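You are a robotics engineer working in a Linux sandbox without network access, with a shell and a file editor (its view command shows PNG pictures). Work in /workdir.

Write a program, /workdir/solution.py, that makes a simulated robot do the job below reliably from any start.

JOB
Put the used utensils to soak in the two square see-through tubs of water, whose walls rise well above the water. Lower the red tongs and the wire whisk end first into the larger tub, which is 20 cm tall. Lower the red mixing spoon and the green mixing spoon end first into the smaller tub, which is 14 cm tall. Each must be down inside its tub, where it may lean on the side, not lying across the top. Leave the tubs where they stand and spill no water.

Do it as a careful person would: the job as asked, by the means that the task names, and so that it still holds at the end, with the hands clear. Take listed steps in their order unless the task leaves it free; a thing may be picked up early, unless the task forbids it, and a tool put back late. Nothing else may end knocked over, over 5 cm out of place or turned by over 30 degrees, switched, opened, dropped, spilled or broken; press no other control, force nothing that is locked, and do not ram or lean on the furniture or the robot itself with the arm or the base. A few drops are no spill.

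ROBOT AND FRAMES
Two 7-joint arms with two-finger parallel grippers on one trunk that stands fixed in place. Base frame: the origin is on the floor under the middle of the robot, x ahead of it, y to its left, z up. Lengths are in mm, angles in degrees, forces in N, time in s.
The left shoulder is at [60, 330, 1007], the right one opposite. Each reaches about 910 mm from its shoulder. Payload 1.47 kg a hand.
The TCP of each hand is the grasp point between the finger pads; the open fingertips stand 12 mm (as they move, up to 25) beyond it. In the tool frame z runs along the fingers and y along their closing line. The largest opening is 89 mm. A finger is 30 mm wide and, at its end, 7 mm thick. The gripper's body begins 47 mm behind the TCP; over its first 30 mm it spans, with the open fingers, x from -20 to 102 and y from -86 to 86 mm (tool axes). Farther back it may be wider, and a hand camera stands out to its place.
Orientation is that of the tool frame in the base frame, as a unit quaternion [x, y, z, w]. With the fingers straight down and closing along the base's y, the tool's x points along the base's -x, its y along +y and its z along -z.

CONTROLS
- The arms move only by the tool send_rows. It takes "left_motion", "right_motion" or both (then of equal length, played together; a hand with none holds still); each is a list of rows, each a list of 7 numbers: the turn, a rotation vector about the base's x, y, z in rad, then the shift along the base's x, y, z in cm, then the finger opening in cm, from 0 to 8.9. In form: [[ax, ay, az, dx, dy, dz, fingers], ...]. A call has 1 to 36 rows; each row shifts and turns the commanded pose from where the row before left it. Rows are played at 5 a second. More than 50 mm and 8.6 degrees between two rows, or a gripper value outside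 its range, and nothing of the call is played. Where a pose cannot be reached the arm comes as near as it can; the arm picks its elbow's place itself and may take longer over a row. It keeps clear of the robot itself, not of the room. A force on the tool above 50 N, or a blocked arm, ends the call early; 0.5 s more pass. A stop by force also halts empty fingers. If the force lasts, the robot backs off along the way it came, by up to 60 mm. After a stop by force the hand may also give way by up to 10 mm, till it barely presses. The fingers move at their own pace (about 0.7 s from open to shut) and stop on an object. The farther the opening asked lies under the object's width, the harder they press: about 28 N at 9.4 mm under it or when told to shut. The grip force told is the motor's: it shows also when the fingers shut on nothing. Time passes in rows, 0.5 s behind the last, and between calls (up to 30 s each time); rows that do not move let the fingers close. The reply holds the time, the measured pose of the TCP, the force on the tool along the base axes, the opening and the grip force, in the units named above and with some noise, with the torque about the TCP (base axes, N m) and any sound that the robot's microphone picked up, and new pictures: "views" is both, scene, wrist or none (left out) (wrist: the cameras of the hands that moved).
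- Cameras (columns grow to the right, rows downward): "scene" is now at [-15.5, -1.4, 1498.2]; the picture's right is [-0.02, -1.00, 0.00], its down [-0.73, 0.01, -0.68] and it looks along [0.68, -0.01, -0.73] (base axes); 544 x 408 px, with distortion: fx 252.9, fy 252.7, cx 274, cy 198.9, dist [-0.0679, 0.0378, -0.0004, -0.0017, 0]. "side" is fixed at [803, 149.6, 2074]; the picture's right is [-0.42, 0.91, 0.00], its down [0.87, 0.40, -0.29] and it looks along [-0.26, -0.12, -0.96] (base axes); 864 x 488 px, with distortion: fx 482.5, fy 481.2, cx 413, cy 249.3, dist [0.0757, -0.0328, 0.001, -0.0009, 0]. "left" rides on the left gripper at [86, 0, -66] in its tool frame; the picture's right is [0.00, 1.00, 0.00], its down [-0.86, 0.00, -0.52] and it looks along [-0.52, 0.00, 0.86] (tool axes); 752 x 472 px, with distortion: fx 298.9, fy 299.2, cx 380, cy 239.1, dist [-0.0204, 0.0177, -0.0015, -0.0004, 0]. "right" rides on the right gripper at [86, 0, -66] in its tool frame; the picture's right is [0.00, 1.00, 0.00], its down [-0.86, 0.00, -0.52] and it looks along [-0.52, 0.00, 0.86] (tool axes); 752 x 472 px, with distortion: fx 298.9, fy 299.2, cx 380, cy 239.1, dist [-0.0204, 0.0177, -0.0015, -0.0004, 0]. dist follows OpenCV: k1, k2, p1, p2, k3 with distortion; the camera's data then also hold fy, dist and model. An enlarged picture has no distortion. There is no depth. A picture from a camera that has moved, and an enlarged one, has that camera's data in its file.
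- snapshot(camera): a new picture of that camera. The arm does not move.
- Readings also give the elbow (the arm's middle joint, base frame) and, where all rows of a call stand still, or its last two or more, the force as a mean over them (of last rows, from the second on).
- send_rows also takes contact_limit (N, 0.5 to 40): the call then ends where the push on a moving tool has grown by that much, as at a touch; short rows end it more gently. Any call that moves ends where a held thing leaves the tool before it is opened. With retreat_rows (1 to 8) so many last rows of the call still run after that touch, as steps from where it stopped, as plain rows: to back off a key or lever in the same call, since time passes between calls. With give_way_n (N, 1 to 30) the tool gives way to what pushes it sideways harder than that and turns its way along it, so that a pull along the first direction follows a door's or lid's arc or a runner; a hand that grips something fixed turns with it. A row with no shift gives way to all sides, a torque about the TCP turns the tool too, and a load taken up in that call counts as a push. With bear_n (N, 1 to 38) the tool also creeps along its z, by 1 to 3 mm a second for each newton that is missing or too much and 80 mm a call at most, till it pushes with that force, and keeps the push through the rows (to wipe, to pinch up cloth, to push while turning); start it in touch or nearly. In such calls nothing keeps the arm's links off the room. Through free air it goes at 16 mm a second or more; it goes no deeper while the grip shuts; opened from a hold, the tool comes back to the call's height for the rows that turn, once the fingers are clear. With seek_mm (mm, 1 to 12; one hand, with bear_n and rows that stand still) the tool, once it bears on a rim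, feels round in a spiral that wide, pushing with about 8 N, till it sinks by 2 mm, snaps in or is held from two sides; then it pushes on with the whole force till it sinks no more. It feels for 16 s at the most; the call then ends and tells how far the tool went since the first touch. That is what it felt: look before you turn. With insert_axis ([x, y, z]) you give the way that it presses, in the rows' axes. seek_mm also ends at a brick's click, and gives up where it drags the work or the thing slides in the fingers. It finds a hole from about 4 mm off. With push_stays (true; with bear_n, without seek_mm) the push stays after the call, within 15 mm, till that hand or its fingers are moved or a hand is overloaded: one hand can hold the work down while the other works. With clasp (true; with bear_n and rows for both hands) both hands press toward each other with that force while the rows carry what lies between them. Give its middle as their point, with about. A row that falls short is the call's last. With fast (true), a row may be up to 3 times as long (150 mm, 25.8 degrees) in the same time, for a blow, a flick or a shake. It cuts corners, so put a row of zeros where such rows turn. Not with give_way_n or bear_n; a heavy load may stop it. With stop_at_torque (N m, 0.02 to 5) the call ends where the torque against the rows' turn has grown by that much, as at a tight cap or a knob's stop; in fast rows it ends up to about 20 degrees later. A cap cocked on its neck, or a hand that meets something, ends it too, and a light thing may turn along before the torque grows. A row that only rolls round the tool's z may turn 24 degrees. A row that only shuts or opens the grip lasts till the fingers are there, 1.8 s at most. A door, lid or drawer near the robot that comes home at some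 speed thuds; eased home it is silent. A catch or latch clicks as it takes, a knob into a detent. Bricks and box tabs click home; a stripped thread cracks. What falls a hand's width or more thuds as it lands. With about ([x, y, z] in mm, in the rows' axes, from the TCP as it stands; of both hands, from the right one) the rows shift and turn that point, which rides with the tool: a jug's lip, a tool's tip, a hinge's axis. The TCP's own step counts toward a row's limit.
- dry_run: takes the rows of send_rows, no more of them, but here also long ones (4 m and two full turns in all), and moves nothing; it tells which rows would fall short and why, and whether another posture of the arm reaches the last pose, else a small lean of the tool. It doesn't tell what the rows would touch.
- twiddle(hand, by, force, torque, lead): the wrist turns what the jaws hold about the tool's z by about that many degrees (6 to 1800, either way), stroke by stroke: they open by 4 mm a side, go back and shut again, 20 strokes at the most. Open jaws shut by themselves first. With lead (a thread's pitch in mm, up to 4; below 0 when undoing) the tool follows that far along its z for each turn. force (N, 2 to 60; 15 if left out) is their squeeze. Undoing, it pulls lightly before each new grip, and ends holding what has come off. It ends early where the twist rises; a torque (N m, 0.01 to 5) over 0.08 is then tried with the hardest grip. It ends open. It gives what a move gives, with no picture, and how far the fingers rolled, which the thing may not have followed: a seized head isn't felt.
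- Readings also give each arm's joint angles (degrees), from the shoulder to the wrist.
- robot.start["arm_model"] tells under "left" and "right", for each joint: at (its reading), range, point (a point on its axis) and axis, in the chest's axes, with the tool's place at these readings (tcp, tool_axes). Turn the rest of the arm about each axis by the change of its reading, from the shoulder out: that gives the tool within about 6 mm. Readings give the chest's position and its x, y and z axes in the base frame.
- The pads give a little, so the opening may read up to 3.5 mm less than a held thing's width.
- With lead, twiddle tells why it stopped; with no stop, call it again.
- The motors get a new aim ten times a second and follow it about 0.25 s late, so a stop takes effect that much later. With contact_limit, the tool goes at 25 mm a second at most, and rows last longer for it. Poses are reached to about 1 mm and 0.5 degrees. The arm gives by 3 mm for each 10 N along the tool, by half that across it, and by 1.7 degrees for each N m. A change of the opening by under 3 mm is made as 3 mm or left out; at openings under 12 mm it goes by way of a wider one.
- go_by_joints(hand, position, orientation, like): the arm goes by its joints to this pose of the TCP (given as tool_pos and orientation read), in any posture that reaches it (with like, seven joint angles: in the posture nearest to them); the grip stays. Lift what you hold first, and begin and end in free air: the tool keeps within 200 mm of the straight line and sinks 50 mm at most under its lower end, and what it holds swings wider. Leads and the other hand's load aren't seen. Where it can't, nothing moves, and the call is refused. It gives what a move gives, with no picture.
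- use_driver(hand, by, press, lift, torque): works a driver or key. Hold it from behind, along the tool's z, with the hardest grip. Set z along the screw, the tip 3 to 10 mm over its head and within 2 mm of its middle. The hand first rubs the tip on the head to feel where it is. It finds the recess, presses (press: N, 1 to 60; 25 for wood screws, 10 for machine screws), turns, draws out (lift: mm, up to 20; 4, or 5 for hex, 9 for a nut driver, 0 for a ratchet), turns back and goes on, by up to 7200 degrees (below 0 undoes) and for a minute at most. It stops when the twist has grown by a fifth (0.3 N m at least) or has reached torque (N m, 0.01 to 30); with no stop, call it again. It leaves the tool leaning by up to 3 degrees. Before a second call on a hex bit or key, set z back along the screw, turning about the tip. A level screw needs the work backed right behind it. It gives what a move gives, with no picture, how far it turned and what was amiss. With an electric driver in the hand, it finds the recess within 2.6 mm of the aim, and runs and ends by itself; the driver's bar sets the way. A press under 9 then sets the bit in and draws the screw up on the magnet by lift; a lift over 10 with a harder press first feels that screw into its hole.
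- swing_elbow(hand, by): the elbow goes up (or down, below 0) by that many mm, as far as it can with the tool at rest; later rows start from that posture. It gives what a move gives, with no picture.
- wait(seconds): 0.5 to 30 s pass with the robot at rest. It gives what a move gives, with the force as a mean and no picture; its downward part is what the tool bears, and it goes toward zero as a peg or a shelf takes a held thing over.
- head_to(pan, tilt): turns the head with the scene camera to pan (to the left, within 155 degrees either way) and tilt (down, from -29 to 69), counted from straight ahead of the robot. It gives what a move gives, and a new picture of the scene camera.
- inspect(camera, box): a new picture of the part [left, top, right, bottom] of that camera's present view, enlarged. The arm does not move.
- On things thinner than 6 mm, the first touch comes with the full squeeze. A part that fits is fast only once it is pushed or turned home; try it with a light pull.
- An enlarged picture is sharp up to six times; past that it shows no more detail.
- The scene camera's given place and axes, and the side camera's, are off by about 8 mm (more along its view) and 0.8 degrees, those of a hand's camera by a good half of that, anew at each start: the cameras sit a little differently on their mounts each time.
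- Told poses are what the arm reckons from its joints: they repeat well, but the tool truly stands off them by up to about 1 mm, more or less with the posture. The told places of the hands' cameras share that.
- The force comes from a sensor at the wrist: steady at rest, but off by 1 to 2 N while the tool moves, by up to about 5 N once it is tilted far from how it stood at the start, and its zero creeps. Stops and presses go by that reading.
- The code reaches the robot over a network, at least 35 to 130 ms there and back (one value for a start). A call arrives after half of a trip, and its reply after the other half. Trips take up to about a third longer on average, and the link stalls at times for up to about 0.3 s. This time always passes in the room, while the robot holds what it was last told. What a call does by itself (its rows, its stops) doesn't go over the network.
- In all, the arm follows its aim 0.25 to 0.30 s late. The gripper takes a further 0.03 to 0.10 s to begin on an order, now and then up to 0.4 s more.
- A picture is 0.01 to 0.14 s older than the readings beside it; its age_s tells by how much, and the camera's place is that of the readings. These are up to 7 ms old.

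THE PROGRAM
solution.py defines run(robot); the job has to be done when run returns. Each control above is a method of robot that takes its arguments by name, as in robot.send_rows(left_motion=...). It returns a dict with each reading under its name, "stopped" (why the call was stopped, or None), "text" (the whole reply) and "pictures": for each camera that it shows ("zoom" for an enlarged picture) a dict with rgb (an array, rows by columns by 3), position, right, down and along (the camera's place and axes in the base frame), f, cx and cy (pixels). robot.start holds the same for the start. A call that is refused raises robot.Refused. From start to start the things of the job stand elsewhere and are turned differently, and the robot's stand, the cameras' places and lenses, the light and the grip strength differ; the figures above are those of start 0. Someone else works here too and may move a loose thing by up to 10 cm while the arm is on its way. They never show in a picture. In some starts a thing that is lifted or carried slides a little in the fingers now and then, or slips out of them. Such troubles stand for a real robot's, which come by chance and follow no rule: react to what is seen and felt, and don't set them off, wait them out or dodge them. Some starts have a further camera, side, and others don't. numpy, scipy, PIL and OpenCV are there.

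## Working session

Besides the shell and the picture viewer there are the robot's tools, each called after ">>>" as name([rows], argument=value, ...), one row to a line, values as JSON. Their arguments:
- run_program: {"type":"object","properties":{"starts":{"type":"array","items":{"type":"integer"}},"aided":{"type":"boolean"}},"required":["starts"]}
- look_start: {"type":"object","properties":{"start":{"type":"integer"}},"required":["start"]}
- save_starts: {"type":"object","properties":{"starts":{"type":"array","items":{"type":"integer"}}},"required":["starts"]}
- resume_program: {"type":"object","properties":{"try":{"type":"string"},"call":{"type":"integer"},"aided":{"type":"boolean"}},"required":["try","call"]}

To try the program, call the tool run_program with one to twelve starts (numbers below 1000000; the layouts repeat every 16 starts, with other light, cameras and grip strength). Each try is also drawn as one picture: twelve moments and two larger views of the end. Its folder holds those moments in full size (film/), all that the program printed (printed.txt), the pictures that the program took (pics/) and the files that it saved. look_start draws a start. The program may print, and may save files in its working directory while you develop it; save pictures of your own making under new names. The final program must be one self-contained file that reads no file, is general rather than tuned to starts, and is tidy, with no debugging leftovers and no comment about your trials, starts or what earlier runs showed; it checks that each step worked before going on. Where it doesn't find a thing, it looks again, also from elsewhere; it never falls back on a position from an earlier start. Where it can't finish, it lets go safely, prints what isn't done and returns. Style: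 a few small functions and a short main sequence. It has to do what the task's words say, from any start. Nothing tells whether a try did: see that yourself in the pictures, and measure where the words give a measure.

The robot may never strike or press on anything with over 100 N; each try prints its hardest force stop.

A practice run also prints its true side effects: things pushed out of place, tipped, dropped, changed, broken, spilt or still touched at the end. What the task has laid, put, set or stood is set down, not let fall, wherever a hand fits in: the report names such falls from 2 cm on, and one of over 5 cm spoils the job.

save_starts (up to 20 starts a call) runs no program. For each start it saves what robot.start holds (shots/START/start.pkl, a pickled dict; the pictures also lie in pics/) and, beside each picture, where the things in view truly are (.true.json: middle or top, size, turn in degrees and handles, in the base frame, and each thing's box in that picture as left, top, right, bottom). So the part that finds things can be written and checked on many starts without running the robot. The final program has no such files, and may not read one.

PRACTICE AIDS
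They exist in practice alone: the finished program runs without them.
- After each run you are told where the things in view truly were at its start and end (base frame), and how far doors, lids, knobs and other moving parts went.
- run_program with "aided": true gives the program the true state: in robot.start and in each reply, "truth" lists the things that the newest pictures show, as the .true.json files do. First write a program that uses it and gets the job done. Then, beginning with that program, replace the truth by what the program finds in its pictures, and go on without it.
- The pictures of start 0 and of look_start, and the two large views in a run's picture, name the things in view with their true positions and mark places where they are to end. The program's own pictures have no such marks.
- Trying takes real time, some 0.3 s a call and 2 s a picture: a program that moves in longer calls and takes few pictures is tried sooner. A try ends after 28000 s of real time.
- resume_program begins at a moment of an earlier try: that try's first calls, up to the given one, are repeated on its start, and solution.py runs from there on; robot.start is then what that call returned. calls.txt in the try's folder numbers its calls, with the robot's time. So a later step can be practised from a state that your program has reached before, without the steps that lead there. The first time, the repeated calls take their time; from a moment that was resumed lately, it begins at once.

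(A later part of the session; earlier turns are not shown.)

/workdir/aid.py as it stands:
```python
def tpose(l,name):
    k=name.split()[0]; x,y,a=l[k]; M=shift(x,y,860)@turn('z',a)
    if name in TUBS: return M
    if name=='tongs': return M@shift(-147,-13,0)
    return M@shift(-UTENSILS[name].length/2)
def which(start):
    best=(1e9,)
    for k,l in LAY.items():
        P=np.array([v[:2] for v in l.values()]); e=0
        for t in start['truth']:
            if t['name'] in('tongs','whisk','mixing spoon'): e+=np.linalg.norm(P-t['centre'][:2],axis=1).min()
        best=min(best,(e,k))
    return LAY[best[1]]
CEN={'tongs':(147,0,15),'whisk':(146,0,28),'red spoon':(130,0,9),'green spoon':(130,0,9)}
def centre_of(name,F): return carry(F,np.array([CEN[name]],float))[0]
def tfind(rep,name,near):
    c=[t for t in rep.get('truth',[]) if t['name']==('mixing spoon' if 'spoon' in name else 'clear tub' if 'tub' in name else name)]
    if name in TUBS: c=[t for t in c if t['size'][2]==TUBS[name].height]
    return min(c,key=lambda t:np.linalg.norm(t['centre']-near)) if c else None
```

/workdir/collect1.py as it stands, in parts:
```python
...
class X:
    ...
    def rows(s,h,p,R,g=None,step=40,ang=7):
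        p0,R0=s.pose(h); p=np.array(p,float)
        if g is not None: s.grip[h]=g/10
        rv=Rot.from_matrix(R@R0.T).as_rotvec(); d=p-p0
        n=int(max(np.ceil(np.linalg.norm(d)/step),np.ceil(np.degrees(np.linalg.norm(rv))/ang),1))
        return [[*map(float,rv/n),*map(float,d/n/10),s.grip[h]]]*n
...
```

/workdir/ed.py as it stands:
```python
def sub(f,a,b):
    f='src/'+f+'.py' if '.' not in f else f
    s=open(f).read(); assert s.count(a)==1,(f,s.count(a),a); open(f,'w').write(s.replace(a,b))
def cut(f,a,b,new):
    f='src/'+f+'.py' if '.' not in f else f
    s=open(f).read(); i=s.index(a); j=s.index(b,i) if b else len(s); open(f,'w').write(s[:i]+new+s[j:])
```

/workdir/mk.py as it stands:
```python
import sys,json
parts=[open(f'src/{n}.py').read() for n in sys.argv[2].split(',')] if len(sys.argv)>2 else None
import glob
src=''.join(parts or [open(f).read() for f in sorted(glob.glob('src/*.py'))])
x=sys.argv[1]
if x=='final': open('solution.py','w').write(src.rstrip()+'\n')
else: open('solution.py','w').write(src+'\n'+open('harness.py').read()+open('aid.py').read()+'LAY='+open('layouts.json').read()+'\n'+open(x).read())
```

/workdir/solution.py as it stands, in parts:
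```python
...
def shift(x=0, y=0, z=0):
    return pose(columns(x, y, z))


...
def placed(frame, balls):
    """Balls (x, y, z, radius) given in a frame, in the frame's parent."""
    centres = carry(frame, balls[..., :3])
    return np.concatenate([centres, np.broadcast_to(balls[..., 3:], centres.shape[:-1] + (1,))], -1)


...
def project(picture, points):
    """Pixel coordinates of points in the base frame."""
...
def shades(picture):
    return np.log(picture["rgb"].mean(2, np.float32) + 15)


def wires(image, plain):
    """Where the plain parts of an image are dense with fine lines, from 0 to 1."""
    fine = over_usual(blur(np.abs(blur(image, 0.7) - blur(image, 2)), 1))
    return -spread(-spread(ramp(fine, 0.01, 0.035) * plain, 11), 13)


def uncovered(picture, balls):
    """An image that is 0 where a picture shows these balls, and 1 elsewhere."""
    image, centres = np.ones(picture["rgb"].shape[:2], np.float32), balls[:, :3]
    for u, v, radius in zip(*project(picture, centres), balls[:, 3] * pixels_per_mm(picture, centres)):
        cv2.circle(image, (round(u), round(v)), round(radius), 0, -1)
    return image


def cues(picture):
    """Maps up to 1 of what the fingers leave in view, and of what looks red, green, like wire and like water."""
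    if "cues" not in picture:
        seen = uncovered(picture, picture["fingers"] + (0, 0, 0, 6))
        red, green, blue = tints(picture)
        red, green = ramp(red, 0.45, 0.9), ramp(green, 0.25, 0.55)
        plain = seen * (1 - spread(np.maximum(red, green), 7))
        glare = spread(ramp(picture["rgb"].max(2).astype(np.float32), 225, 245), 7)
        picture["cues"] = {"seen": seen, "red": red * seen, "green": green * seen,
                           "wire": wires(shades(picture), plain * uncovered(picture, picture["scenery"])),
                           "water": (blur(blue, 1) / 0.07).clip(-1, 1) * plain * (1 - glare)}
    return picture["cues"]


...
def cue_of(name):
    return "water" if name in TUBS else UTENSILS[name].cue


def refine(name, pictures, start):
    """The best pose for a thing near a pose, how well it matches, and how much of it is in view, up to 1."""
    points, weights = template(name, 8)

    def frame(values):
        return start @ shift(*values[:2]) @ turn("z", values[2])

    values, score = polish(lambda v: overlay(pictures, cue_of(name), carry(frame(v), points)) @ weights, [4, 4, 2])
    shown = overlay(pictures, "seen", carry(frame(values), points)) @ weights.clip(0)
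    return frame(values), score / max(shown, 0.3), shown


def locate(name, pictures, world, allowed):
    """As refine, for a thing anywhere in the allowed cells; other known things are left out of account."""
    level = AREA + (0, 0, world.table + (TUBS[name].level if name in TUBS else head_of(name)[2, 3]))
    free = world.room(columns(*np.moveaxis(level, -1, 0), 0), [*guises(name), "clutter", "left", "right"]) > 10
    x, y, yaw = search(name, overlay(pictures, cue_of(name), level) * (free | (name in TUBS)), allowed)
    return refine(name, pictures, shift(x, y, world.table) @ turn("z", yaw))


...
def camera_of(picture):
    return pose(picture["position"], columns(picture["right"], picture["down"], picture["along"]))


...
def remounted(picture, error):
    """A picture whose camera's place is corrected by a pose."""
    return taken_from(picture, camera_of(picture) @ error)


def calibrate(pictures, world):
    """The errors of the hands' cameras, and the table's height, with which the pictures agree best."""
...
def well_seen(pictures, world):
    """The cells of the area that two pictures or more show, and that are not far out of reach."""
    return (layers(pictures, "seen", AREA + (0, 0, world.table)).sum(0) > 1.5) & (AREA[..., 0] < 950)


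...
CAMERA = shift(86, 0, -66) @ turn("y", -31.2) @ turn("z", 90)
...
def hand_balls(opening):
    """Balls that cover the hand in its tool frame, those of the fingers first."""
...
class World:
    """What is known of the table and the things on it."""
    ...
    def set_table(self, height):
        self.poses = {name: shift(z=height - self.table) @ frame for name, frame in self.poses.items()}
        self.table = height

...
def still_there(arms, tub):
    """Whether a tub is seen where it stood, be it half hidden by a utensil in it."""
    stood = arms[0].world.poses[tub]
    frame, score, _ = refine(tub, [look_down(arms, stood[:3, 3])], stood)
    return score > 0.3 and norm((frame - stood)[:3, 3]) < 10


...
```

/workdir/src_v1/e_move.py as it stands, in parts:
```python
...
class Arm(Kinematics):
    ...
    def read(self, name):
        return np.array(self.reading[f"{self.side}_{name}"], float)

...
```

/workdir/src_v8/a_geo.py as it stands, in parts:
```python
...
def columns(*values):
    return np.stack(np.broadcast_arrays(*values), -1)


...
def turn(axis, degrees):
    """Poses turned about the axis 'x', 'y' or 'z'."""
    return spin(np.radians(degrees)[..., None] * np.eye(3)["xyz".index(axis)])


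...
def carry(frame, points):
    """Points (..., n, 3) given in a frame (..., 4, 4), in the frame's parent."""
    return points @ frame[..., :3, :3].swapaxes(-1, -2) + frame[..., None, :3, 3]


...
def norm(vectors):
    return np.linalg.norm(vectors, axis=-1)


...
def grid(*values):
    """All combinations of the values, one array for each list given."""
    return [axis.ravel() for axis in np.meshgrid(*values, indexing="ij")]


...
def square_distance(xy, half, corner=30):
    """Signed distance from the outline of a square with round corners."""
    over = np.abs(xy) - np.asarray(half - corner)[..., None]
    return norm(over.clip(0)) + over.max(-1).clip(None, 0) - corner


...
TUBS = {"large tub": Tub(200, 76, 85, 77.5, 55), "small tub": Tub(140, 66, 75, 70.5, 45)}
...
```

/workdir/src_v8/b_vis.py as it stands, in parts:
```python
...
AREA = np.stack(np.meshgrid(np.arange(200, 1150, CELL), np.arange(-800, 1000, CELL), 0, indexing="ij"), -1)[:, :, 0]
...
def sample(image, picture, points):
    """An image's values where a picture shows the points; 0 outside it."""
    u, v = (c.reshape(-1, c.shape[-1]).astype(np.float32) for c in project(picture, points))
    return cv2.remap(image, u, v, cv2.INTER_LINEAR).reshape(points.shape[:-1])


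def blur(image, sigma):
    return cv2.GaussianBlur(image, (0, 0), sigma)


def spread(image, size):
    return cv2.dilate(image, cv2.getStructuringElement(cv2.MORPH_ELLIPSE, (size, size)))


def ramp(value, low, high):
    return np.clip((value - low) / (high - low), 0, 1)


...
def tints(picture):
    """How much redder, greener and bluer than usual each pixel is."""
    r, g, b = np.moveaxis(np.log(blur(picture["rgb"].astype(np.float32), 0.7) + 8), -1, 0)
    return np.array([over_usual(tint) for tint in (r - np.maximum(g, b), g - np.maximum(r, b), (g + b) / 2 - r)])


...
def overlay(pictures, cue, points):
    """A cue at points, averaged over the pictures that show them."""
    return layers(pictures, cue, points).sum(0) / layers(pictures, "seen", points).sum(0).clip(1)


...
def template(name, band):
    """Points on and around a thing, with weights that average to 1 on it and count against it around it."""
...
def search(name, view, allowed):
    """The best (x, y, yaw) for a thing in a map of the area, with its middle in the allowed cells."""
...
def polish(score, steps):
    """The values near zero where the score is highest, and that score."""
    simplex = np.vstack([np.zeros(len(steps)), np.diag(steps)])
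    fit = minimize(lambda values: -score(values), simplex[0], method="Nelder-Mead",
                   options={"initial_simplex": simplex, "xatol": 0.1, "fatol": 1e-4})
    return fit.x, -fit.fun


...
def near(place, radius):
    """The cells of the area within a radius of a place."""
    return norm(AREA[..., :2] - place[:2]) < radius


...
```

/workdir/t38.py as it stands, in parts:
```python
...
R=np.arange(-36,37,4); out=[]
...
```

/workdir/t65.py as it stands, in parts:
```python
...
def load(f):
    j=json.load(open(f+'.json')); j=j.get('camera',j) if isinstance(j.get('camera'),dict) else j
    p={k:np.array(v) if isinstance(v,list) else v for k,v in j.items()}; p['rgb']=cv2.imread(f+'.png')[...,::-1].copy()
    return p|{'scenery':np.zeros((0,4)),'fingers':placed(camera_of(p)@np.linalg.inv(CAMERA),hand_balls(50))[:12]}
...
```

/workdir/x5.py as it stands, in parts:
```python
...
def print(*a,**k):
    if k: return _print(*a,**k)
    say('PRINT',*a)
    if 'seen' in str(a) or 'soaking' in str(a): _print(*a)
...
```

View /workdir/runs/033_start215/film.png

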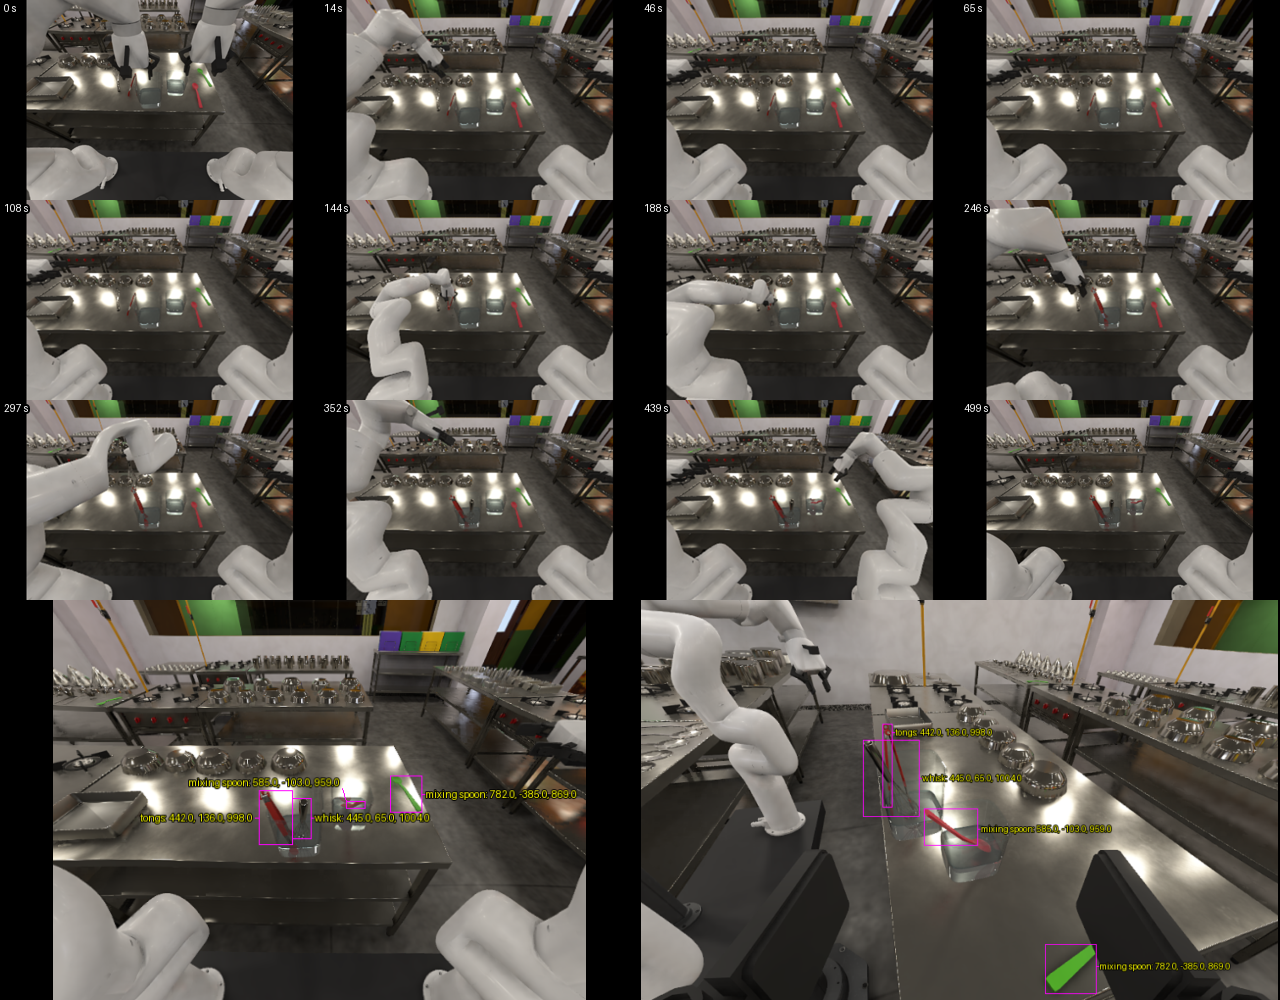

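```bash
cd /workdir && ls runs/033_start215/pics | grep png | tr '\n' ' '; python3 -c "
import json; print(json.load(open('layouts.json'))[str(215%16)])"
```

```text
000_left.png 000_right.png 000_scene.png 000_side.png 001_scene.png 007_left.png 009_left.png 011_left.png 014_left.png 017_right.png 020_right.png 022_right.png 026_left.png 030_right.png 034_left.png 037_left.png 041_right.png 043_right.png 047_left.png 050_left.png 052_left.png 055_zoom.png 057_zoom.png 067_left.png 081_left.png 083_left.png 085_left.png 087_zoom.png 089_zoom.png 098_left.png 104_zoom.png 105_zoom.png 110_zoom.png 111_zoom.png 120_zoom.png 121_zoom.png 123_left.png 128_left.png 130_left.png 134_zoom.png 136_zoom.png 144_left.png 151_zoom.png 152_zoom.png 157_zoom.png 158_zoom.png 166_zoom.png 167_zoom.png 169_right.png 172_right.png 174_right.png 177_zoom.png 178_zoom.png 189_left.png 194_zoom.png 195_zoom.png 198_zoom.png 199_zoom.png 208_zoom.png 209_zoom.png 211_right.png 213_right.png 216_right.png 219_left.png 221_left.png 223_left.png 225_left.png 228_right.png 230_right.png 232_right.png 235_right.png 239_left.png 242_left.png 245_left.png 248_left.png 251_left.png 257_left.png 262_right.png 265_right.png 267_right.png 269_right.png 276_left.png 279_left.png {'green': [782.0, -385.0, 13.0], 'red': [561.0, -275.0, 1.0], 'tongs': [662.0, 232.0, -176.0], 'whisk': [715.0, 404.0, 20.0], 'large': [496.0, 91.0, 3.0], 'small': [611.0, -100.0, 179.0]}
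```

```bash
cd /workdir && cat > t71.py <<'E'
import json,cv2,numpy as np,glob,sys
from solution import *
exec(open('aid.py').read()); LAY=json.load(open('layouts.json'))
def P(f):
    p={k:(np.array(v) if isinstance(v,list) else v) for k,v in json.load(open(f[:-4]+'.json')).items()}
    p['rgb']=cv2.imread(f)[...,::-1].copy()
    tool=camera_of(p)@np.linalg.inv(CAMERA)
    p['fingers']=placed(tool,hand_balls(89.))[:12]; p['scenery']=np.zeros((0,4)); return p
if __name__=='__main__':
  T=tpose(LAY['7'],'small tub'); rows=[]
  for n in ('030_right','174_right','213_right','216_right','235_right','262_right'):
    p=P(f'runs/033_start215/pics/{n}.png'); F,sc,sh=refine('small tub',[p],T)
    print(n,'%.2f %.2f'%(sc,sh),(F-T)[:3,3].round(),p['position'])
    u,v=project(p,(T@shift(z=45))[None,:3,3]); u,v=int(u[0]),int(v[0])
    w=(cues(p)['water']*127+128).astype(np.uint8)
    a=np.pad(p['rgb'][...,::-1],((150,150),(150,150),(0,0)))[v+30:v+270,u+30:u+270]; b=np.pad(w,150)[v+30:v+270,u+30:u+270]
    rows.append(np.vstack([a,np.dstack([b]*3)]))
  cv2.imwrite('v.png',np.hstack(rows))
E
python3 t71.py
```

```text
030_right 0.58 1.00 [ 1. 12.  0.] [ 595.1 -153.9 1277. ]
174_right 0.52 1.00 [7. 8. 0.] [ 579.1 -126.8 1250.3]
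213_right 0.27 1.00 [1. 6. 0.] [ 599.  -138.4 1248. ]
216_right 0.31 1.00 [1. 6. 0.] [ 580.8 -139.2 1234.8]
235_right 0.29 1.00 [ 5. -1.  0.] [ 616.5 -166.5 1266.9]
262_right 0.31 1.00 [8. 4. 0.] [ 686.5 -109.6 1263.2]
```

View /workdir/v.png

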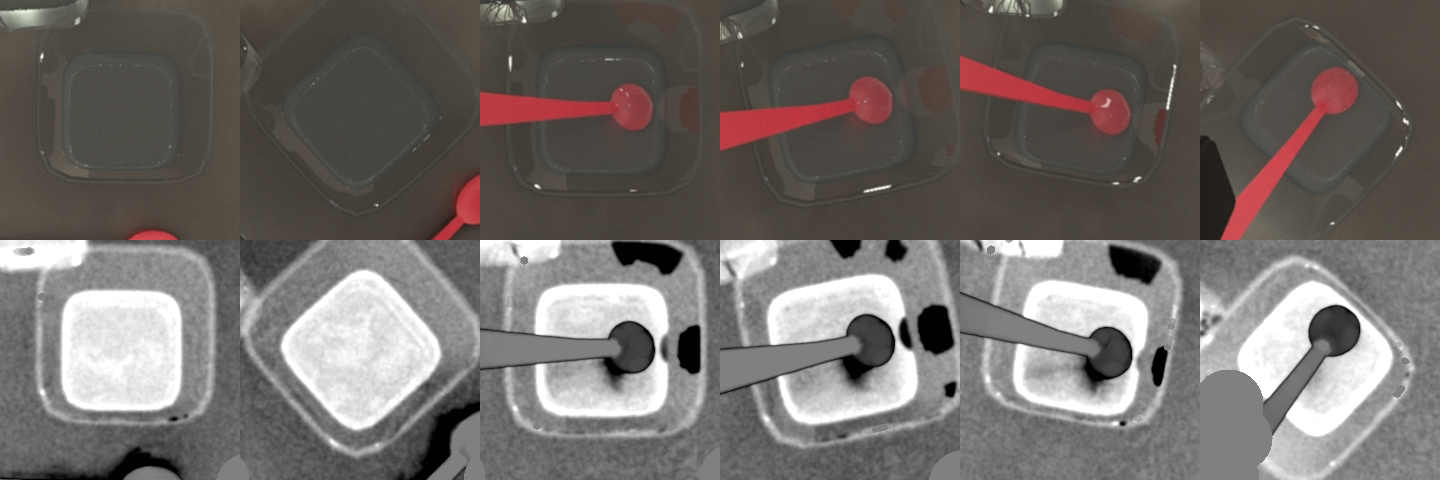

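```bash
cd /workdir && ls -d runs/* | sed 's/_start.*//' | sort | uniq -c | tr '\n' ' '; echo; ls runs/026_start173/pics | wc -l; grep -h "LOCATE .* tub 1 " runs/02[3-6]_start*/dbg.txt | grep -v '^#' | awk '{for(i=1;i<=NF;i++) if($i=="score") s=$(i+1); e=$(NF-2)*$(NF-2)+$(NF-1)*$(NF-1); if (e<400) print s, $2}' | sort -n | awk '{a[NR]=$0} END{for(i=1;i<=14;i++) printf "%s; ",a[i]; print "\nN",NR,"median",a[int(NR/2)]}'; grep -l LOST runs/0[12]*/dbg.txt; df -h /workdir | tail -1
```

```text
      1 runs/002       1 runs/003       8 runs/004       8 runs/005       1 runs/006       8 runs/007       2 runs/008      12 runs/009       8 runs/010       2 runs/011       4 runs/012      12 runs/013      12 runs/014       1 runs/015       1 runs/016       1 runs/017       1 runs/018      12 runs/019      12 runs/020       1 runs/021       1 runs/022       1 runs/023       6 runs/024      12 runs/025      12 runs/026       1 runs/027       1 runs/028       1 runs/029       1 runs/030      12 runs/031      12 runs/032      12 runs/033 
184
0.34 small; 0.36 small; 0.41 small; 0.51 large; 0.51 large; 0.67 large; 0.68 large; 0.68 small; 0.69 large; 0.69 large; 0.70 large; 0.70 small; 0.72 small; 0.72 small; 
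N 69 median 0.80 small
runs/023_start131/dbg.txt
runs/024_start137/dbg.txt
runs/026_start170/dbg.txt
/dev/vda        252G   10G   72G  13% /
```

```bash
cd /workdir && cat > t72.py <<'E'
from t71 import *
import pickle,os
out=[]
for d in sorted(glob.glob('runs/02[0456]_start*')+glob.glob('runs/019_start*')+glob.glob('runs/03[23]_start*')):
    s=int(d.split('start')[1]); L=LAY[str(s%16)]
    for f in sorted(glob.glob(d+'/pics/*_left.json')+glob.glob(d+'/pics/*_right.json')):
        j=json.load(open(f)); n=int(os.path.basename(f)[:3])
        if j['along'][2]>-0.999 or n<24: continue
        for tub in TUBS:
            T=tpose(L,tub); c=np.array(j['position'])
            if abs(norm(c[:2]-T[:2,3])-50)<45 and c[2]<1400: out.append((s,n,tub,f[:-5]+'.png'))
print(len(out)); pickle.dump(out,open('tubpics.pkl','wb'))
E
python3 t72.py
cat > t73.py <<'E'
from t71 import *
import pickle,solution as S
D=pickle.load(open('tubpics.pkl','rb')); R=np.random.default_rng(1)
def variants(p):
    c=cues(p); red,green,blue=tints(p); out={'old':c['water']}
    glare = spread(ramp(p["rgb"].max(2).astype(np.float32), 225, 245), 7)
    w=(blur(blue,1)/0.07).clip(-1,1)
    clear=c['seen']*(1-spread(ramp(np.maximum(red,green),0.08,0.2),7))*(1-glare)
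    out['mask']=w*clear
    out['fill']=w*clear+(1-clear)*c['seen']*blur(w*clear,10)/(blur(clear,10)+0.05)
    out['pos']=w.clip(-0.3)*clear
    return out,clear
res=[]
for s,n,tub,f in D[int(sys.argv[1])::2]:
    p=P(f); T=tpose(LAY[str(s%16)],tub); V,clear=variants(p); r={'id':(s,n,tub,f)}
    a=R.uniform(0,6.28); far=R.uniform(30,100); T2=shift(far*np.cos(a),far*np.sin(a))@T
    for k,w in V.items():
        p['cues']['water']=w.astype(np.float32)
        F,sc,sh=refine(tub,[p],T); F2,sc2,_=refine(tub,[p],T2)
        pts,wt=template(tub,8); cl=sample(clear.astype(np.float32),p,carry(F,pts))@wt.clip(0)
        r[k]=(sc,norm((F-T)[:3,3]),sc2,norm((F2-T2)[:3,3]),cl,F[:2,3])
    res.append(r)
pickle.dump(res,open(f'tubres{sys.argv[1]}.pkl','wb'))
E
(time python3 t73.py 0 & python3 t73.py 1; wait) 2>&1 | tail -4
```

```text
709

real	1m51.313s
user	1m48.240s
sys	0m0.743s
```

```bash
cd /workdir && cat > t74.py <<'E'
import pickle,numpy as np
R=pickle.load(open('tubres0.pkl','rb'))+pickle.load(open('tubres1.pkl','rb'))
np.set_printoptions(precision=2,suppress=True,linewidth=200)
for k in [k for k in R[0] if k!='id']:
    A=np.array([r[k][:5] for r in R]); ok=A[:,1]<25
    print(k,'n',ok.sum(),'true pct',np.percentile(A[ok,0],[0,1,2,5,10,50]),'norm',np.percentile(A[ok,0]/A[ok,4].clip(.3),[0,1,2,5,10,50]),'| false(stay<10)',(A[:,3]<10).sum(),np.sort(A[A[:,3]<10,2])[-6:], 'far',(~ok).sum())
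for r in sorted(R,key=lambda r:r['old'][0])[:24]: print(r['id'][:3],*['%s %.2f/%.0f'%(k,*r[k][:2]) for k in r if k!='id'],'clear %.2f'%r['mask'][4])
E
python3 t74.py
```

```text
old n 709 true pct [0.27 0.33 0.42 0.48 0.54 0.75] norm [0.31 0.41 0.53 0.59 0.64 0.78] | false(stay<10) 139 [0.37 0.37 0.4  0.41 0.42 0.42] far 0
mask n 709 true pct [0.28 0.34 0.43 0.5  0.54 0.74] norm [0.33 0.41 0.52 0.59 0.65 0.76] | false(stay<10) 135 [0.36 0.37 0.37 0.39 0.41 0.42] far 0
fill n 709 true pct [0.32 0.38 0.47 0.54 0.58 0.74] norm [0.35 0.44 0.54 0.64 0.68 0.78] | false(stay<10) 132 [0.36 0.37 0.37 0.4  0.41 0.42] far 0
pos n 709 true pct [0.26 0.35 0.43 0.5  0.54 0.72] norm [0.29 0.41 0.52 0.6  0.64 0.75] | false(stay<10) 134 [0.36 0.36 0.36 0.38 0.4  0.41] far 0
(215, 213, 'small tub') old 0.27/6 mask 0.31/6 fill 0.35/7 pos 0.30/6 clear 0.87
(215, 235, 'small tub') old 0.29/5 mask 0.29/10 fill 0.32/11 pos 0.26/4 clear 0.87
(207, 204, 'large tub') old 0.30/7 mask 0.28/7 fill 0.33/7 pos 0.27/7 clear 0.79
(215, 262, 'small tub') old 0.31/9 mask 0.34/4 fill 0.38/4 pos 0.34/4 clear 0.84
(215, 216, 'small tub') old 0.31/6 mask 0.32/6 fill 0.36/6 pos 0.30/7 clear 0.86
(109, 104, 'large tub') old 0.32/10 mask 0.30/4 fill 0.32/3 pos 0.30/3 clear 0.91
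(109, 135, 'large tub') old 0.33/2 mask 0.34/2 fill 0.35/2 pos 0.34/2 clear 0.91
(115, 291, 'small tub') old 0.33/2 mask 0.31/2 fill 0.52/12 pos 0.41/13 clear 0.67
(215, 269, 'small tub') old 0.36/10 mask 0.35/10 fill 0.38/10 pos 0.35/11 clear 0.85
(215, 228, 'small tub') old 0.37/11 mask 0.38/9 fill 0.41/7 pos 0.38/9 clear 0.89
(207, 196, 'small tub') old 0.39/8 mask 0.42/5 fill 0.52/6 pos 0.42/5 clear 0.71
(115, 322, 'small tub') old 0.40/8 mask 0.40/7 fill 0.45/7 pos 0.40/7 clear 0.67
(210, 352, 'small tub') old 0.41/5 mask 0.45/5 fill 0.50/5 pos 0.45/5 clear 0.76
(165, 92, 'large tub') old 0.41/2 mask 0.42/3 fill 0.42/3 pos 0.42/3 clear 1.00
(207, 174, 'small tub') old 0.42/1 mask 0.44/5 fill 0.51/5 pos 0.44/5 clear 0.75
(214, 299, 'small tub') old 0.42/2 mask 0.47/2 fill 0.54/1 pos 0.47/2 clear 0.78
(166, 211, 'small tub') old 0.42/8 mask 0.42/8 fill 0.47/8 pos 0.41/8 clear 0.85
(207, 257, 'small tub') old 0.42/5 mask 0.45/4 fill 0.53/4 pos 0.45/4 clear 0.74
(210, 386, 'small tub') old 0.42/1 mask 0.48/1 fill 0.53/0 pos 0.48/1 clear 0.76
(208, 266, 'small tub') old 0.43/2 mask 0.46/2 fill 0.50/2 pos 0.47/2 clear 0.81
(111, 215, 'small tub') old 0.43/4 mask 0.49/4 fill 0.54/4 pos 0.50/4 clear 0.78
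(165, 120, 'large tub') old 0.43/3 mask 0.43/3 fill 0.43/3 pos 0.43/3 clear 1.00
(112, 213, 'small tub') old 0.44/7 mask 0.48/7 fill 0.53/7 pos 0.49/7 clear 0.81
(211, 219, 'small tub') old 0.44/6 mask 0.49/6 fill 0.54/6 pos 0.49/6 clear 0.74
```

```bash
cd /workdir && cat > t75.py <<'E'
from t71 import *
import pickle
R=pickle.load(open('tubres0.pkl','rb'))+pickle.load(open('tubres1.pkl','rb'))
np.set_printoptions(precision=1,suppress=True,linewidth=200)
R=sorted(R,key=lambda r:r['old'][0]); T_=[]
xy = columns(*grid(np.arange(-119, 120, 1.5), np.arange(-119, 120, 1.5)))
sel=[r for r in R if r['mask'][4]>.9][:10]+R[300:302]+R[-2:]
print(np.arange(-20,22,3))
for r in sel:
    s,n,tub,f=r['id']; p=P(f); F,sc,_=refine(tub,[p],tpose(LAY[str(s%16)],tub))
    gap=square_distance(xy,TUBS[tub].water,26); v=sample(cues(p)['water'],p,carry(F,np.c_[xy,np.full(len(xy),TUBS[tub].level)]))
    print(s,n,tub[:1],'%.2f'%sc,np.array([v[(gap>a)&(gap<a+3)].mean() for a in range(-20,22,3)]))
    u,v=project(p,(F@shift(z=45))[None,:3,3]); u,v=int(u[0]),int(v[0])
    w=(cues(p)['water']*127+128).astype(np.uint8)
    a=np.pad(p['rgb'][...,::-1],((150,150),(150,150),(0,0)))[v+40:v+260,u+40:u+260]; b=np.pad(w,150)[v+40:v+260,u+40:u+260]
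    T_.append(np.vstack([a,np.dstack([b]*3)]))
cv2.imwrite('v.png',np.hstack(T_[:7]))
E
python3 t75.py
```

```text
[-20 -17 -14 -11  -8  -5  -2   1   4   7  10  13  16  19]
109 104 l 0.32 [ 0.4  0.5  0.5  0.5  0.5  0.5  0.4  0.3  0.2  0.2  0.1  0.  -0.1 -0.1]
109 135 l 0.33 [ 0.4  0.5  0.5  0.6  0.7  0.8  0.8  0.6  0.3 -0.  -0.1 -0.1 -0.1 -0.1]
165 92 l 0.41 [ 0.5  0.5  0.6  0.6  0.7  0.8  0.8  0.5  0.1 -0.1 -0.1 -0.1 -0.1 -0.1]
165 120 l 0.43 [ 0.4  0.5  0.6  0.6  0.7  0.8  0.8  0.5  0.  -0.1 -0.1 -0.1 -0.1 -0.1]
205 104 l 0.50 [ 0.5  0.5  0.6  0.6  0.7  0.8  0.8  0.4  0.  -0.  -0.1 -0.1 -0.1 -0.1]
166 128 l 0.50 [0.6 0.7 0.8 0.8 0.9 0.9 0.9 0.5 0.2 0.1 0.1 0.1 0.1 0.1]
166 98 l 0.51 [ 0.5  0.6  0.6  0.7  0.8  0.9  0.9  0.5  0.1 -0.1 -0.1 -0.1 -0.1 -0.1]
205 126 l 0.52 [ 0.5  0.6  0.6  0.6  0.7  0.8  0.8  0.4  0.  -0.  -0.  -0.  -0.1 -0.1]
215 174 s 0.52 [ 0.8  0.8  0.8  0.8  0.9  0.9  1.   0.8  0.3 -0.  -0.1 -0.1 -0.1 -0. ]
219 128 l 0.53 [ 0.5  0.6  0.6  0.7  0.8  0.9  0.8  0.4 -0.  -0.2 -0.2 -0.1 -0.1 -0.1]
163 267 l 0.72 [ 0.5  0.5  0.6  0.6  0.7  0.8  0.4 -0.1 -0.2 -0.2 -0.1 -0.1 -0.1 -0.1]
170 161 l 0.72 [ 0.5  0.6  0.6  0.7  0.8  0.9  0.7  0.1 -0.2 -0.2 -0.2 -0.2 -0.3 -0.3]
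142 314 s 0.89 [0.9 0.9 0.9 1.  1.  0.9 0.5 0.1 0.  0.  0.  0.  0.1 0.1]
209 332 s 0.92 [ 0.7  0.8  0.8  0.8  0.9  0.9  0.4 -0.1 -0.1 -0.1 -0.1 -0.   0.  -0. ]
```

View /workdir/v.png

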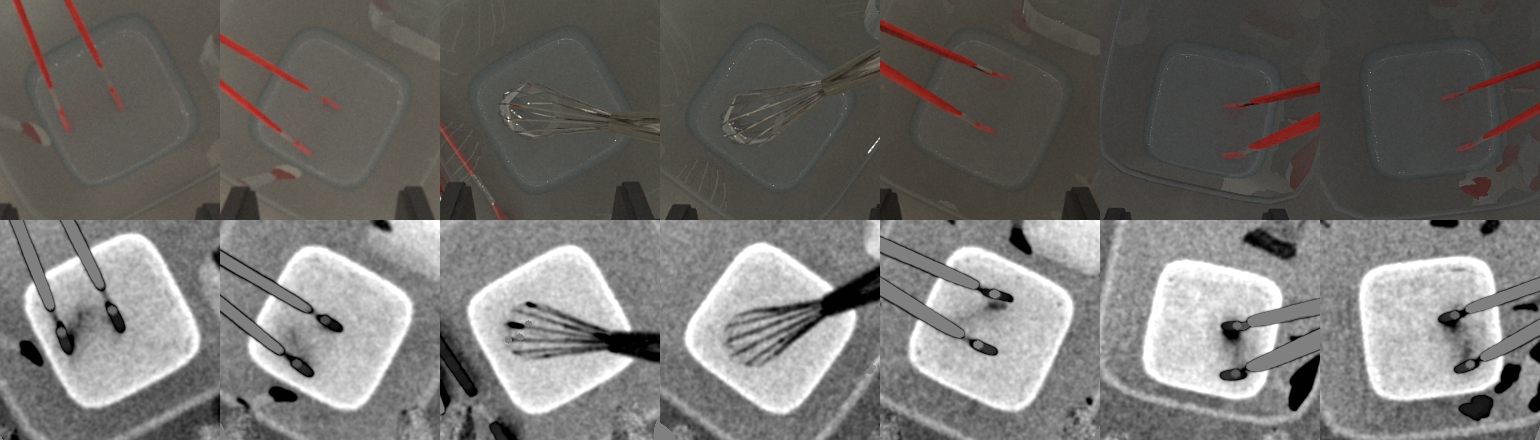

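```bash
cd /workdir && cat > t76.py <<'E'
from t71 import *
import pickle,solution as S
D=pickle.load(open('tubpics.pkl','rb')); R=np.random.default_rng(1)
def refine2(name,pictures,start):
    points, weights = template(name, 8)
    def frame(values): return start @ shift(*values[:2]) @ turn("z", values[2])
    def marks(values): return carry(frame(values),points)+(0,0,np.clip(values[3],-25,30))
    values, score = polish(lambda v: overlay(pictures, "water", marks(v)) @ weights, [4, 4, 2,8])
    shown = overlay(pictures, "seen", marks(values)) @ weights.clip(0)
    return frame(values), score / max(shown, 0.3), values[3]
def variants(p):
    c=cues(p); red,green,blue=tints(p); out={'old':c['water']}
    glare = spread(ramp(p["rgb"].max(2).astype(np.float32), 225, 245), 7)
    w=(blur(blue,1)/0.07).clip(-1,1)
    clear=c['seen']*(1-spread(ramp(np.maximum(red,green),0.08,0.2),7))*(1-glare)
    out['fill']=w*clear+(1-clear)*c['seen']*blur(w*clear,10)/(blur(clear,10)+0.05)
    return out,clear
res=[]
for i,(s,n,tub,f) in enumerate(D[int(sys.argv[1])::2]):
    p=P(f); L=LAY[str(s%16)]; T=tpose(L,tub); V,clear=variants(p); r={'id':(s,n,tub,f)}
    for k,w in V.items():
        p['cues']['water']=w.astype(np.float32)
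        F,sc,lv=refine2(tub,[p],T); fs=np.nan
        if i%4==0:
            al=near(T[:3,3],330)&~near(tpose(L,'large tub')[:3,3],120)&~near(tpose(L,'small tub')[:3,3],120)
            x,y,yaw=search(tub,overlay([p],'water',AREA+(0,0,910)),al); F2,fs,_=refine2(tub,[p],shift(x,y,860)@turn('z',yaw))
        r[k]=(sc,norm((F-T)[:3,3]),lv,fs)
    res.append(r)
pickle.dump(res,open(f'tubres2_{sys.argv[1]}.pkl','wb'))
E
(time python3 t76.py 0 & python3 t76.py 1; wait) 2>&1 | tail -4
cat > t77.py <<'E'
import pickle,numpy as np
R=pickle.load(open('tubres2_0.pkl','rb'))+pickle.load(open('tubres2_1.pkl','rb'))
R0=pickle.load(open('tubres0.pkl','rb'))+pickle.load(open('tubres1.pkl','rb'))
np.set_printoptions(precision=2,suppress=True,linewidth=200)
print('before err',np.percentile([r['old'][1] for r in R0],[50,90,99]))
for k in ('old','fill'):
    A=np.array([r[k] for r in R]); f=A[np.isfinite(A[:,3]),3]
    print(k,'true',np.percentile(A[:,0],[0,.5,1,2,5,10,50]),'err',np.percentile(A[:,1],[50,90,99]),'false',len(f),np.percentile(f,[50,80,90,95,99,100]))
for tub in ('large tub','small tub'):
    print(tub,[int(np.median([r['fill'][2] for r in R if r['id'][0]%16==l and r['id'][2]==tub])) for l in range(16)])
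for r in sorted(R,key=lambda r:r['old'][0])[:10]: print(r['id'][:3],*['%s %.2f/%.0f/%.0f'%(k,*r[k][:3]) for k in r if k!='id'])
E
python3 t77.py
```

```text
real	1m27.866s
user	1m26.143s
sys	0m1.026s
before err [ 4.2   7.88 11.21]
old true [0.43 0.46 0.47 0.49 0.57 0.62 0.78] err [ 3.9   7.92 10.85] false 178 [0.27 0.45 0.59 0.7  0.87 0.93]
fill true [0.5  0.53 0.54 0.56 0.61 0.64 0.77] err [ 3.95  7.94 10.87] false 178 [0.26 0.44 0.61 0.67 0.83 0.95]
large tub [0, 4, 5, 3, 0, 5, 9, 1, 0, 1, 0, 6, 3, 6, 9, 4]
small tub [2, 0, 2, 0, 0, 2, 5, 11, 7, 4, -3, 8, 5, 4, 1, 0]
(207, 196, 'small tub') old 0.43/9/21 fill 0.52/5/4
(111, 215, 'small tub') old 0.44/4/5 fill 0.54/4/3
(211, 219, 'small tub') old 0.45/6/4 fill 0.55/6/2
(130, 353, 'small tub') old 0.46/8/1 fill 0.55/8/-0
(207, 174, 'small tub') old 0.47/5/16 fill 0.52/5/2
(214, 299, 'small tub') old 0.47/2/11 fill 0.58/2/9
(207, 235, 'small tub') old 0.47/0/5 fill 0.60/1/3
(130, 300, 'small tub') old 0.47/7/5 fill 0.57/7/3
(207, 250, 'small tub') old 0.48/6/15 fill 0.56/4/15
(207, 257, 'small tub') old 0.49/9/19 fill 0.53/4/2
```

```bash
cd /workdir && cp solution.py sol_v8.py && python3 - <<'E'
from ed import *
sub('b_vis','''        red, green, blue = tints(picture)
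        red, green = ramp(red, 0.45, 0.9), ramp(green, 0.25, 0.55)
        plain = seen * (1 - spread(np.maximum(red, green), 7))
        glare = spread(ramp(picture["rgb"].max(2).astype(np.float32), 225, 245), 7)
        picture["cues"] = {"seen": seen, "red": red * seen, "green": green * seen,
                           "wire": wires(shades(picture), plain * uncovered(picture, picture["scenery"])),
                           "water": (blur(blue, 1) / 0.07).clip(-1, 1) * plain * (1 - glare)}
''','''        red, green, _ = tints(picture)
        red, green = ramp(red, 0.45, 0.9), ramp(green, 0.25, 0.55)
        plain = seen * (1 - spread(np.maximum(red, green), 7))
        picture["cues"] = {"seen": seen, "red": red * seen, "green": green * seen, "water": waters(picture, seen),
                           "wire": wires(shades(picture), plain * uncovered(picture, picture["scenery"]))}
''')
sub('b_vis','''def uncovered(picture, balls):''','''def waters(picture, seen):
    """How much the seen parts of a picture are tinted like water; glare and coloured things are painted over."""
    red, green, blue = tints(picture)
    glare = ramp(picture["rgb"].max(2).astype(np.float32), 225, 245)
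    clear = seen * (1 - spread(np.maximum(ramp(np.maximum(red, green), 0.08, 0.2), glare), 7))
    water = (blur(blue, 1) / 0.07).clip(-1, 1) * clear
    return water + (seen - clear) * blur(water, 10) / (blur(clear, 10) + 0.05)


def uncovered(picture, balls):''')
sub('b_vis','''    values, score = polish(lambda v: overlay(pictures, cue_of(name), carry(frame(v), points)) @ weights, [4, 4, 2])
    shown = overlay(pictures, "seen", carry(frame(values), points)) @ weights.clip(0)
''','''    def view(cue, values):
        fuller = np.clip(values[3], -10, 15) if name in TUBS else 0
        return overlay(pictures, cue, carry(frame(values), points) + (0, 0, fuller))

    values, score = polish(lambda values: view(cue_of(name), values) @ weights, [4, 4, 2] + [6] * (name in TUBS))
    shown = view("seen", values) @ weights.clip(0)
''')
sub('f_job','return score > 0.3 and','return score > 0.35 and')
E
python3 mk.py final
cat > t78.py <<'E'
from t71 import *
import pickle,os,solution as N,sol_v8 as O
runs=sorted(glob.glob('runs/02[056]_start*')+glob.glob('runs/019_start*')+glob.glob('runs/03[123]_start*'))
res=[]
for d in runs[int(sys.argv[1])::2]:
    s=int(d.split('start')[1]); L=LAY[str(s%16)]
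    fs=[f for f in sorted(glob.glob(d+'/pics/*_left.png')+glob.glob(d+'/pics/*_right.png')) if int(os.path.basename(f)[:3])>0][:9]
    r={'s':s}
    for tag,M in (('old',O),('new',N)):
        ps=[P(f)|{'side':f[:-4].split('_')[-1]} for f in fs]; pics=ps[:7]; w=M.World(); w.set_table(860)
        if tag=='old':
            for name in ("green spoon", "red spoon", "tongs"): w.poses[name]=tpose(L,name)
            errors,h=M.calibrate(pics,w)
        w.poses={n:tpose(L,n) for n in ("green spoon", "red spoon", "tongs")}; w.set_table(h)
        ps=[M.remounted({k:v for k,v in p.items() if k!='cues'},errors[p['side']]) for p in ps]; pics=ps[:7]
        allowed=M.well_seen(pics,w)
        for name in sorted(TUBS, key=lambda name: -M.locate(name, pics, w, allowed)[1]):
            w.poses[name] = M.locate(name, pics, w, allowed)[0]
            allowed &= ~near(w.poses[name][:3, 3], 100)
        err=[norm((w.poses[t]-tpose(L,t))[:2,3]) for t in TUBS]
        up=shift(z=h-860)
        multi=[[M.refine(t,pics,up@tpose(L,u))[1] for t in TUBS] for u in TUBS]
        one=[[M.locate(t,[p],w,near(tpose(L,u)[:3,3],110)) for t in TUBS] for u,p in zip(TUBS,ps[7:])]
        e1=[norm((one[i][i][0]-tpose(L,t))[:2,3]) for i,t in enumerate(TUBS)]
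        r[tag]=(err,multi,[[o[1] for o in oo] for oo in one],e1)
    res.append(r)
pickle.dump(res,open(f'tubres3_{sys.argv[1]}.pkl','wb'))
E
(time python3 t78.py 0 & python3 t78.py 1; wait) 2>&1 | tail -4
cat > t79.py <<'E'
import pickle,numpy as np
R=pickle.load(open('tubres3_0.pkl','rb'))+pickle.load(open('tubres3_1.pkl','rb'))
np.set_printoptions(precision=2,suppress=True,linewidth=200); q=[0,2,10,50]
for k in ('old','new'):
    E=np.array([r[k][0] for r in R]); M=np.array([r[k][1] for r in R]); O=np.array([r[k][2] for r in R]); E1=np.array([r[k][3] for r in R])
    print(k,len(R),'survey err',np.percentile(E,[50,90,100]),'single err',np.percentile(E1,[50,90,100]))
    for n,A in (('multi',M),('one',O)):
        print('  ',n,'L',np.percentile(A[:,0,0],q),'margin',np.percentile(A[:,0,0]-A[:,0,1],q),'S',np.percentile(A[:,1,1],q),'margin',np.percentile(A[:,1,1]-A[:,1,0],q))
E
python3 t79.py
```

```text
real	5m34.696s
user	5m30.205s
sys	0m0.663s
old 84 survey err [  5.7   14.12 435.56] single err [  3.44   6.85 119.09]
   multi L [0.27 0.27 0.31 0.39] margin [-0.02  0.02  0.07  0.14] S [0.36 0.36 0.39 0.46] margin [-0.11 -0.07 -0.01  0.05]
   one L [0.24 0.38 0.68 0.78] margin [-0.06 -0.02  0.24  0.35] S [0.   0.   0.73 0.81] margin [0.   0.   0.26 0.36]
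new 84 survey err [  2.97   6.87 964.09] single err [  3.12   6.76 161.38]
   multi L [0.3  0.32 0.35 0.41] margin [-0.02  0.06  0.08  0.14] S [0.4  0.42 0.45 0.54] margin [0.02 0.04 0.06 0.11]
   one L [0.25 0.55 0.74 0.81] margin [-0.05 -0.02  0.28  0.36] S [0.   0.   0.77 0.83] margin [0.   0.   0.22 0.27]
```

```bash
cd /workdir && python3 - <<'E'
import pickle,numpy as np
R=pickle.load(open('tubres3_0.pkl','rb'))+pickle.load(open('tubres3_1.pkl','rb'))
np.set_printoptions(precision=2,suppress=True,linewidth=200)
for r in R:
    if max(max(r[k][0]+r[k][3]) for k in('old','new'))>20:
        print(r['s'],r['s']%16)
        for k in('old','new'): print('  ',k,*[np.array(x).ravel() for x in r[k]])
E
```

```text
130 2
   old [435.56   5.21] [0.31 0.22 0.39 0.36] [0.24 0.25 0.   0.  ] [119.09 109.86]
   new [436.35   5.93] [0.33 0.21 0.4  0.49] [0.25 0.25 0.   0.06] [110.14 161.38]
170 10
   old [20.49  6.51] [0.29 0.3  0.4  0.4 ] [0.43 0.46 0.53 0.73] [2.24 7.81]
   new [10.59  8.86] [0.3  0.32 0.42 0.52] [0.68 0.46 0.63 0.83] [8.94 6.85]
181 5
   old [245.94 278.5 ] [0.34 0.23 0.48 0.38] [0.73 0.74 0.   0.  ] [16.64 22.09]
   new [5.61 3.89] [0.44 0.25 0.44 0.48] [0.74 0.79 0.   0.  ] [14.55 26.68]
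206 14
   old [215.72 227.98] [0.35 0.22 0.46 0.44] [0.64 0.41 0.5  0.77] [2.5  2.65]
   new [2.11 7.14] [0.36 0.25 0.43 0.54] [0.78 0.42 0.57 0.76] [0.96 2.28]
163 3
   old [410.95 393.05] [0.32 0.23 0.37 0.36] [0.28 0.34 0.   0.  ] [41.04 97.62]
   new [3.64 3.32] [0.37 0.26 0.38 0.45] [0.29 0.34 0.   0.  ] [43.12 37.12]
178 2
   old [2.94 5.75] [0.32 0.22 0.4  0.4 ] [0.78 0.41 0.39 0.8 ] [1.54 3.67]
   new [416.82   2.72] [0.32 0.24 0.41 0.48] [0.8  0.44 0.41 0.81] [1.1 3.2]
205 13
   old [6.77 6.83] [0.38 0.23 0.4  0.46] [0.75 0.41 0.46 0.8 ] [4.31 6.28]
   new [  5.43 964.09] [0.42 0.24 0.43 0.55] [0.8  0.45 0.57 0.81] [3.38 5.84]
209 1
   old [295.08 289.66] [0.27 0.19 0.43 0.39] [0.71 0.58 0.   0.  ] [ 27.1  101.14]
   new [1.45 2.46] [0.34 0.24 0.43 0.52] [0.7 0.6 0.  0. ] [24.95 91.68]
```

```bash
cd /workdir && cat > t80.py <<'E'
from t71 import *
import pickle,os
out=[]; R=np.random.default_rng(0)
runs=sorted(glob.glob('runs/02[56]_start*')+glob.glob('runs/03[23]_start*'))
for d in runs[int(sys.argv[1])::2]:
    s=int(d.split('start')[1]); L=LAY[str(s%16)]; w=World(); w.set_table(860)
    fs=[f for f in sorted(glob.glob(d+'/pics/*_left.png')+glob.glob(d+'/pics/*_right.png')) if int(os.path.basename(f)[:3])>0][:9]
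    for f in fs:
        p=P(f)
        al=near(p['position'],260)&~near(tpose(L,'large tub')[:3,3],130)&~near(tpose(L,'small tub')[:3,3],130)
        for tub in TUBS:
            F,sc,sh=locate(tub,[p],w,al)
            dist=min(norm((F-tpose(L,t))[:2,3]) for t in TUBS)
            out.append((sc,sh,dist,s,f,tub,F))
pickle.dump(out,open(f'tubfalse{sys.argv[1]}.pkl','wb'))
E
(time python3 t80.py 0 & python3 t80.py 1; wait) 2>&1 | tail -4
cat > t81.py <<'E'
from t71 import *
import pickle
R=pickle.load(open('tubfalse0.pkl','rb'))+pickle.load(open('tubfalse1.pkl','rb'))
R=[r for r in R if r[1]>.85 and r[2]>40]; R.sort(key=lambda r:-r[0]); print(len(R),np.percentile([r[0] for r in R],[50,80,90,95,99,100]))
T_=[]
for sc,sh,dist,s,f,tub,F in R[:48:3]:
    p=P(f); u,v=project(p,(F@shift(z=45))[None,:3,3]); u,v=int(u[0]),int(v[0])
    w=(cues(p)['water']*127+128).astype(np.uint8)
    a=np.pad(p['rgb'][...,::-1],((150,150),(150,150),(0,0)))[v+55:v+245,u+55:u+245].copy(); b=np.pad(w,150)[v+55:v+245,u+55:u+245]
    cv2.putText(a,'%d %s %.2f %d,%d'%(s,tub[0],sc,*F[:2,3]),(2,14),0,.45,(0,255,255),1)
    T_.append(np.vstack([a,np.dstack([b]*3)]))
cv2.imwrite('v.png',np.vstack([np.hstack(T_[:8]),np.hstack(T_[8:16])]))
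E
python3 t81.py
```

```text
real	1m36.467s
user	1m33.554s
sys	0m2.104s
671 [0.20082986 0.28051581 0.32247244 0.3553486  0.4201273  0.59035205]
```

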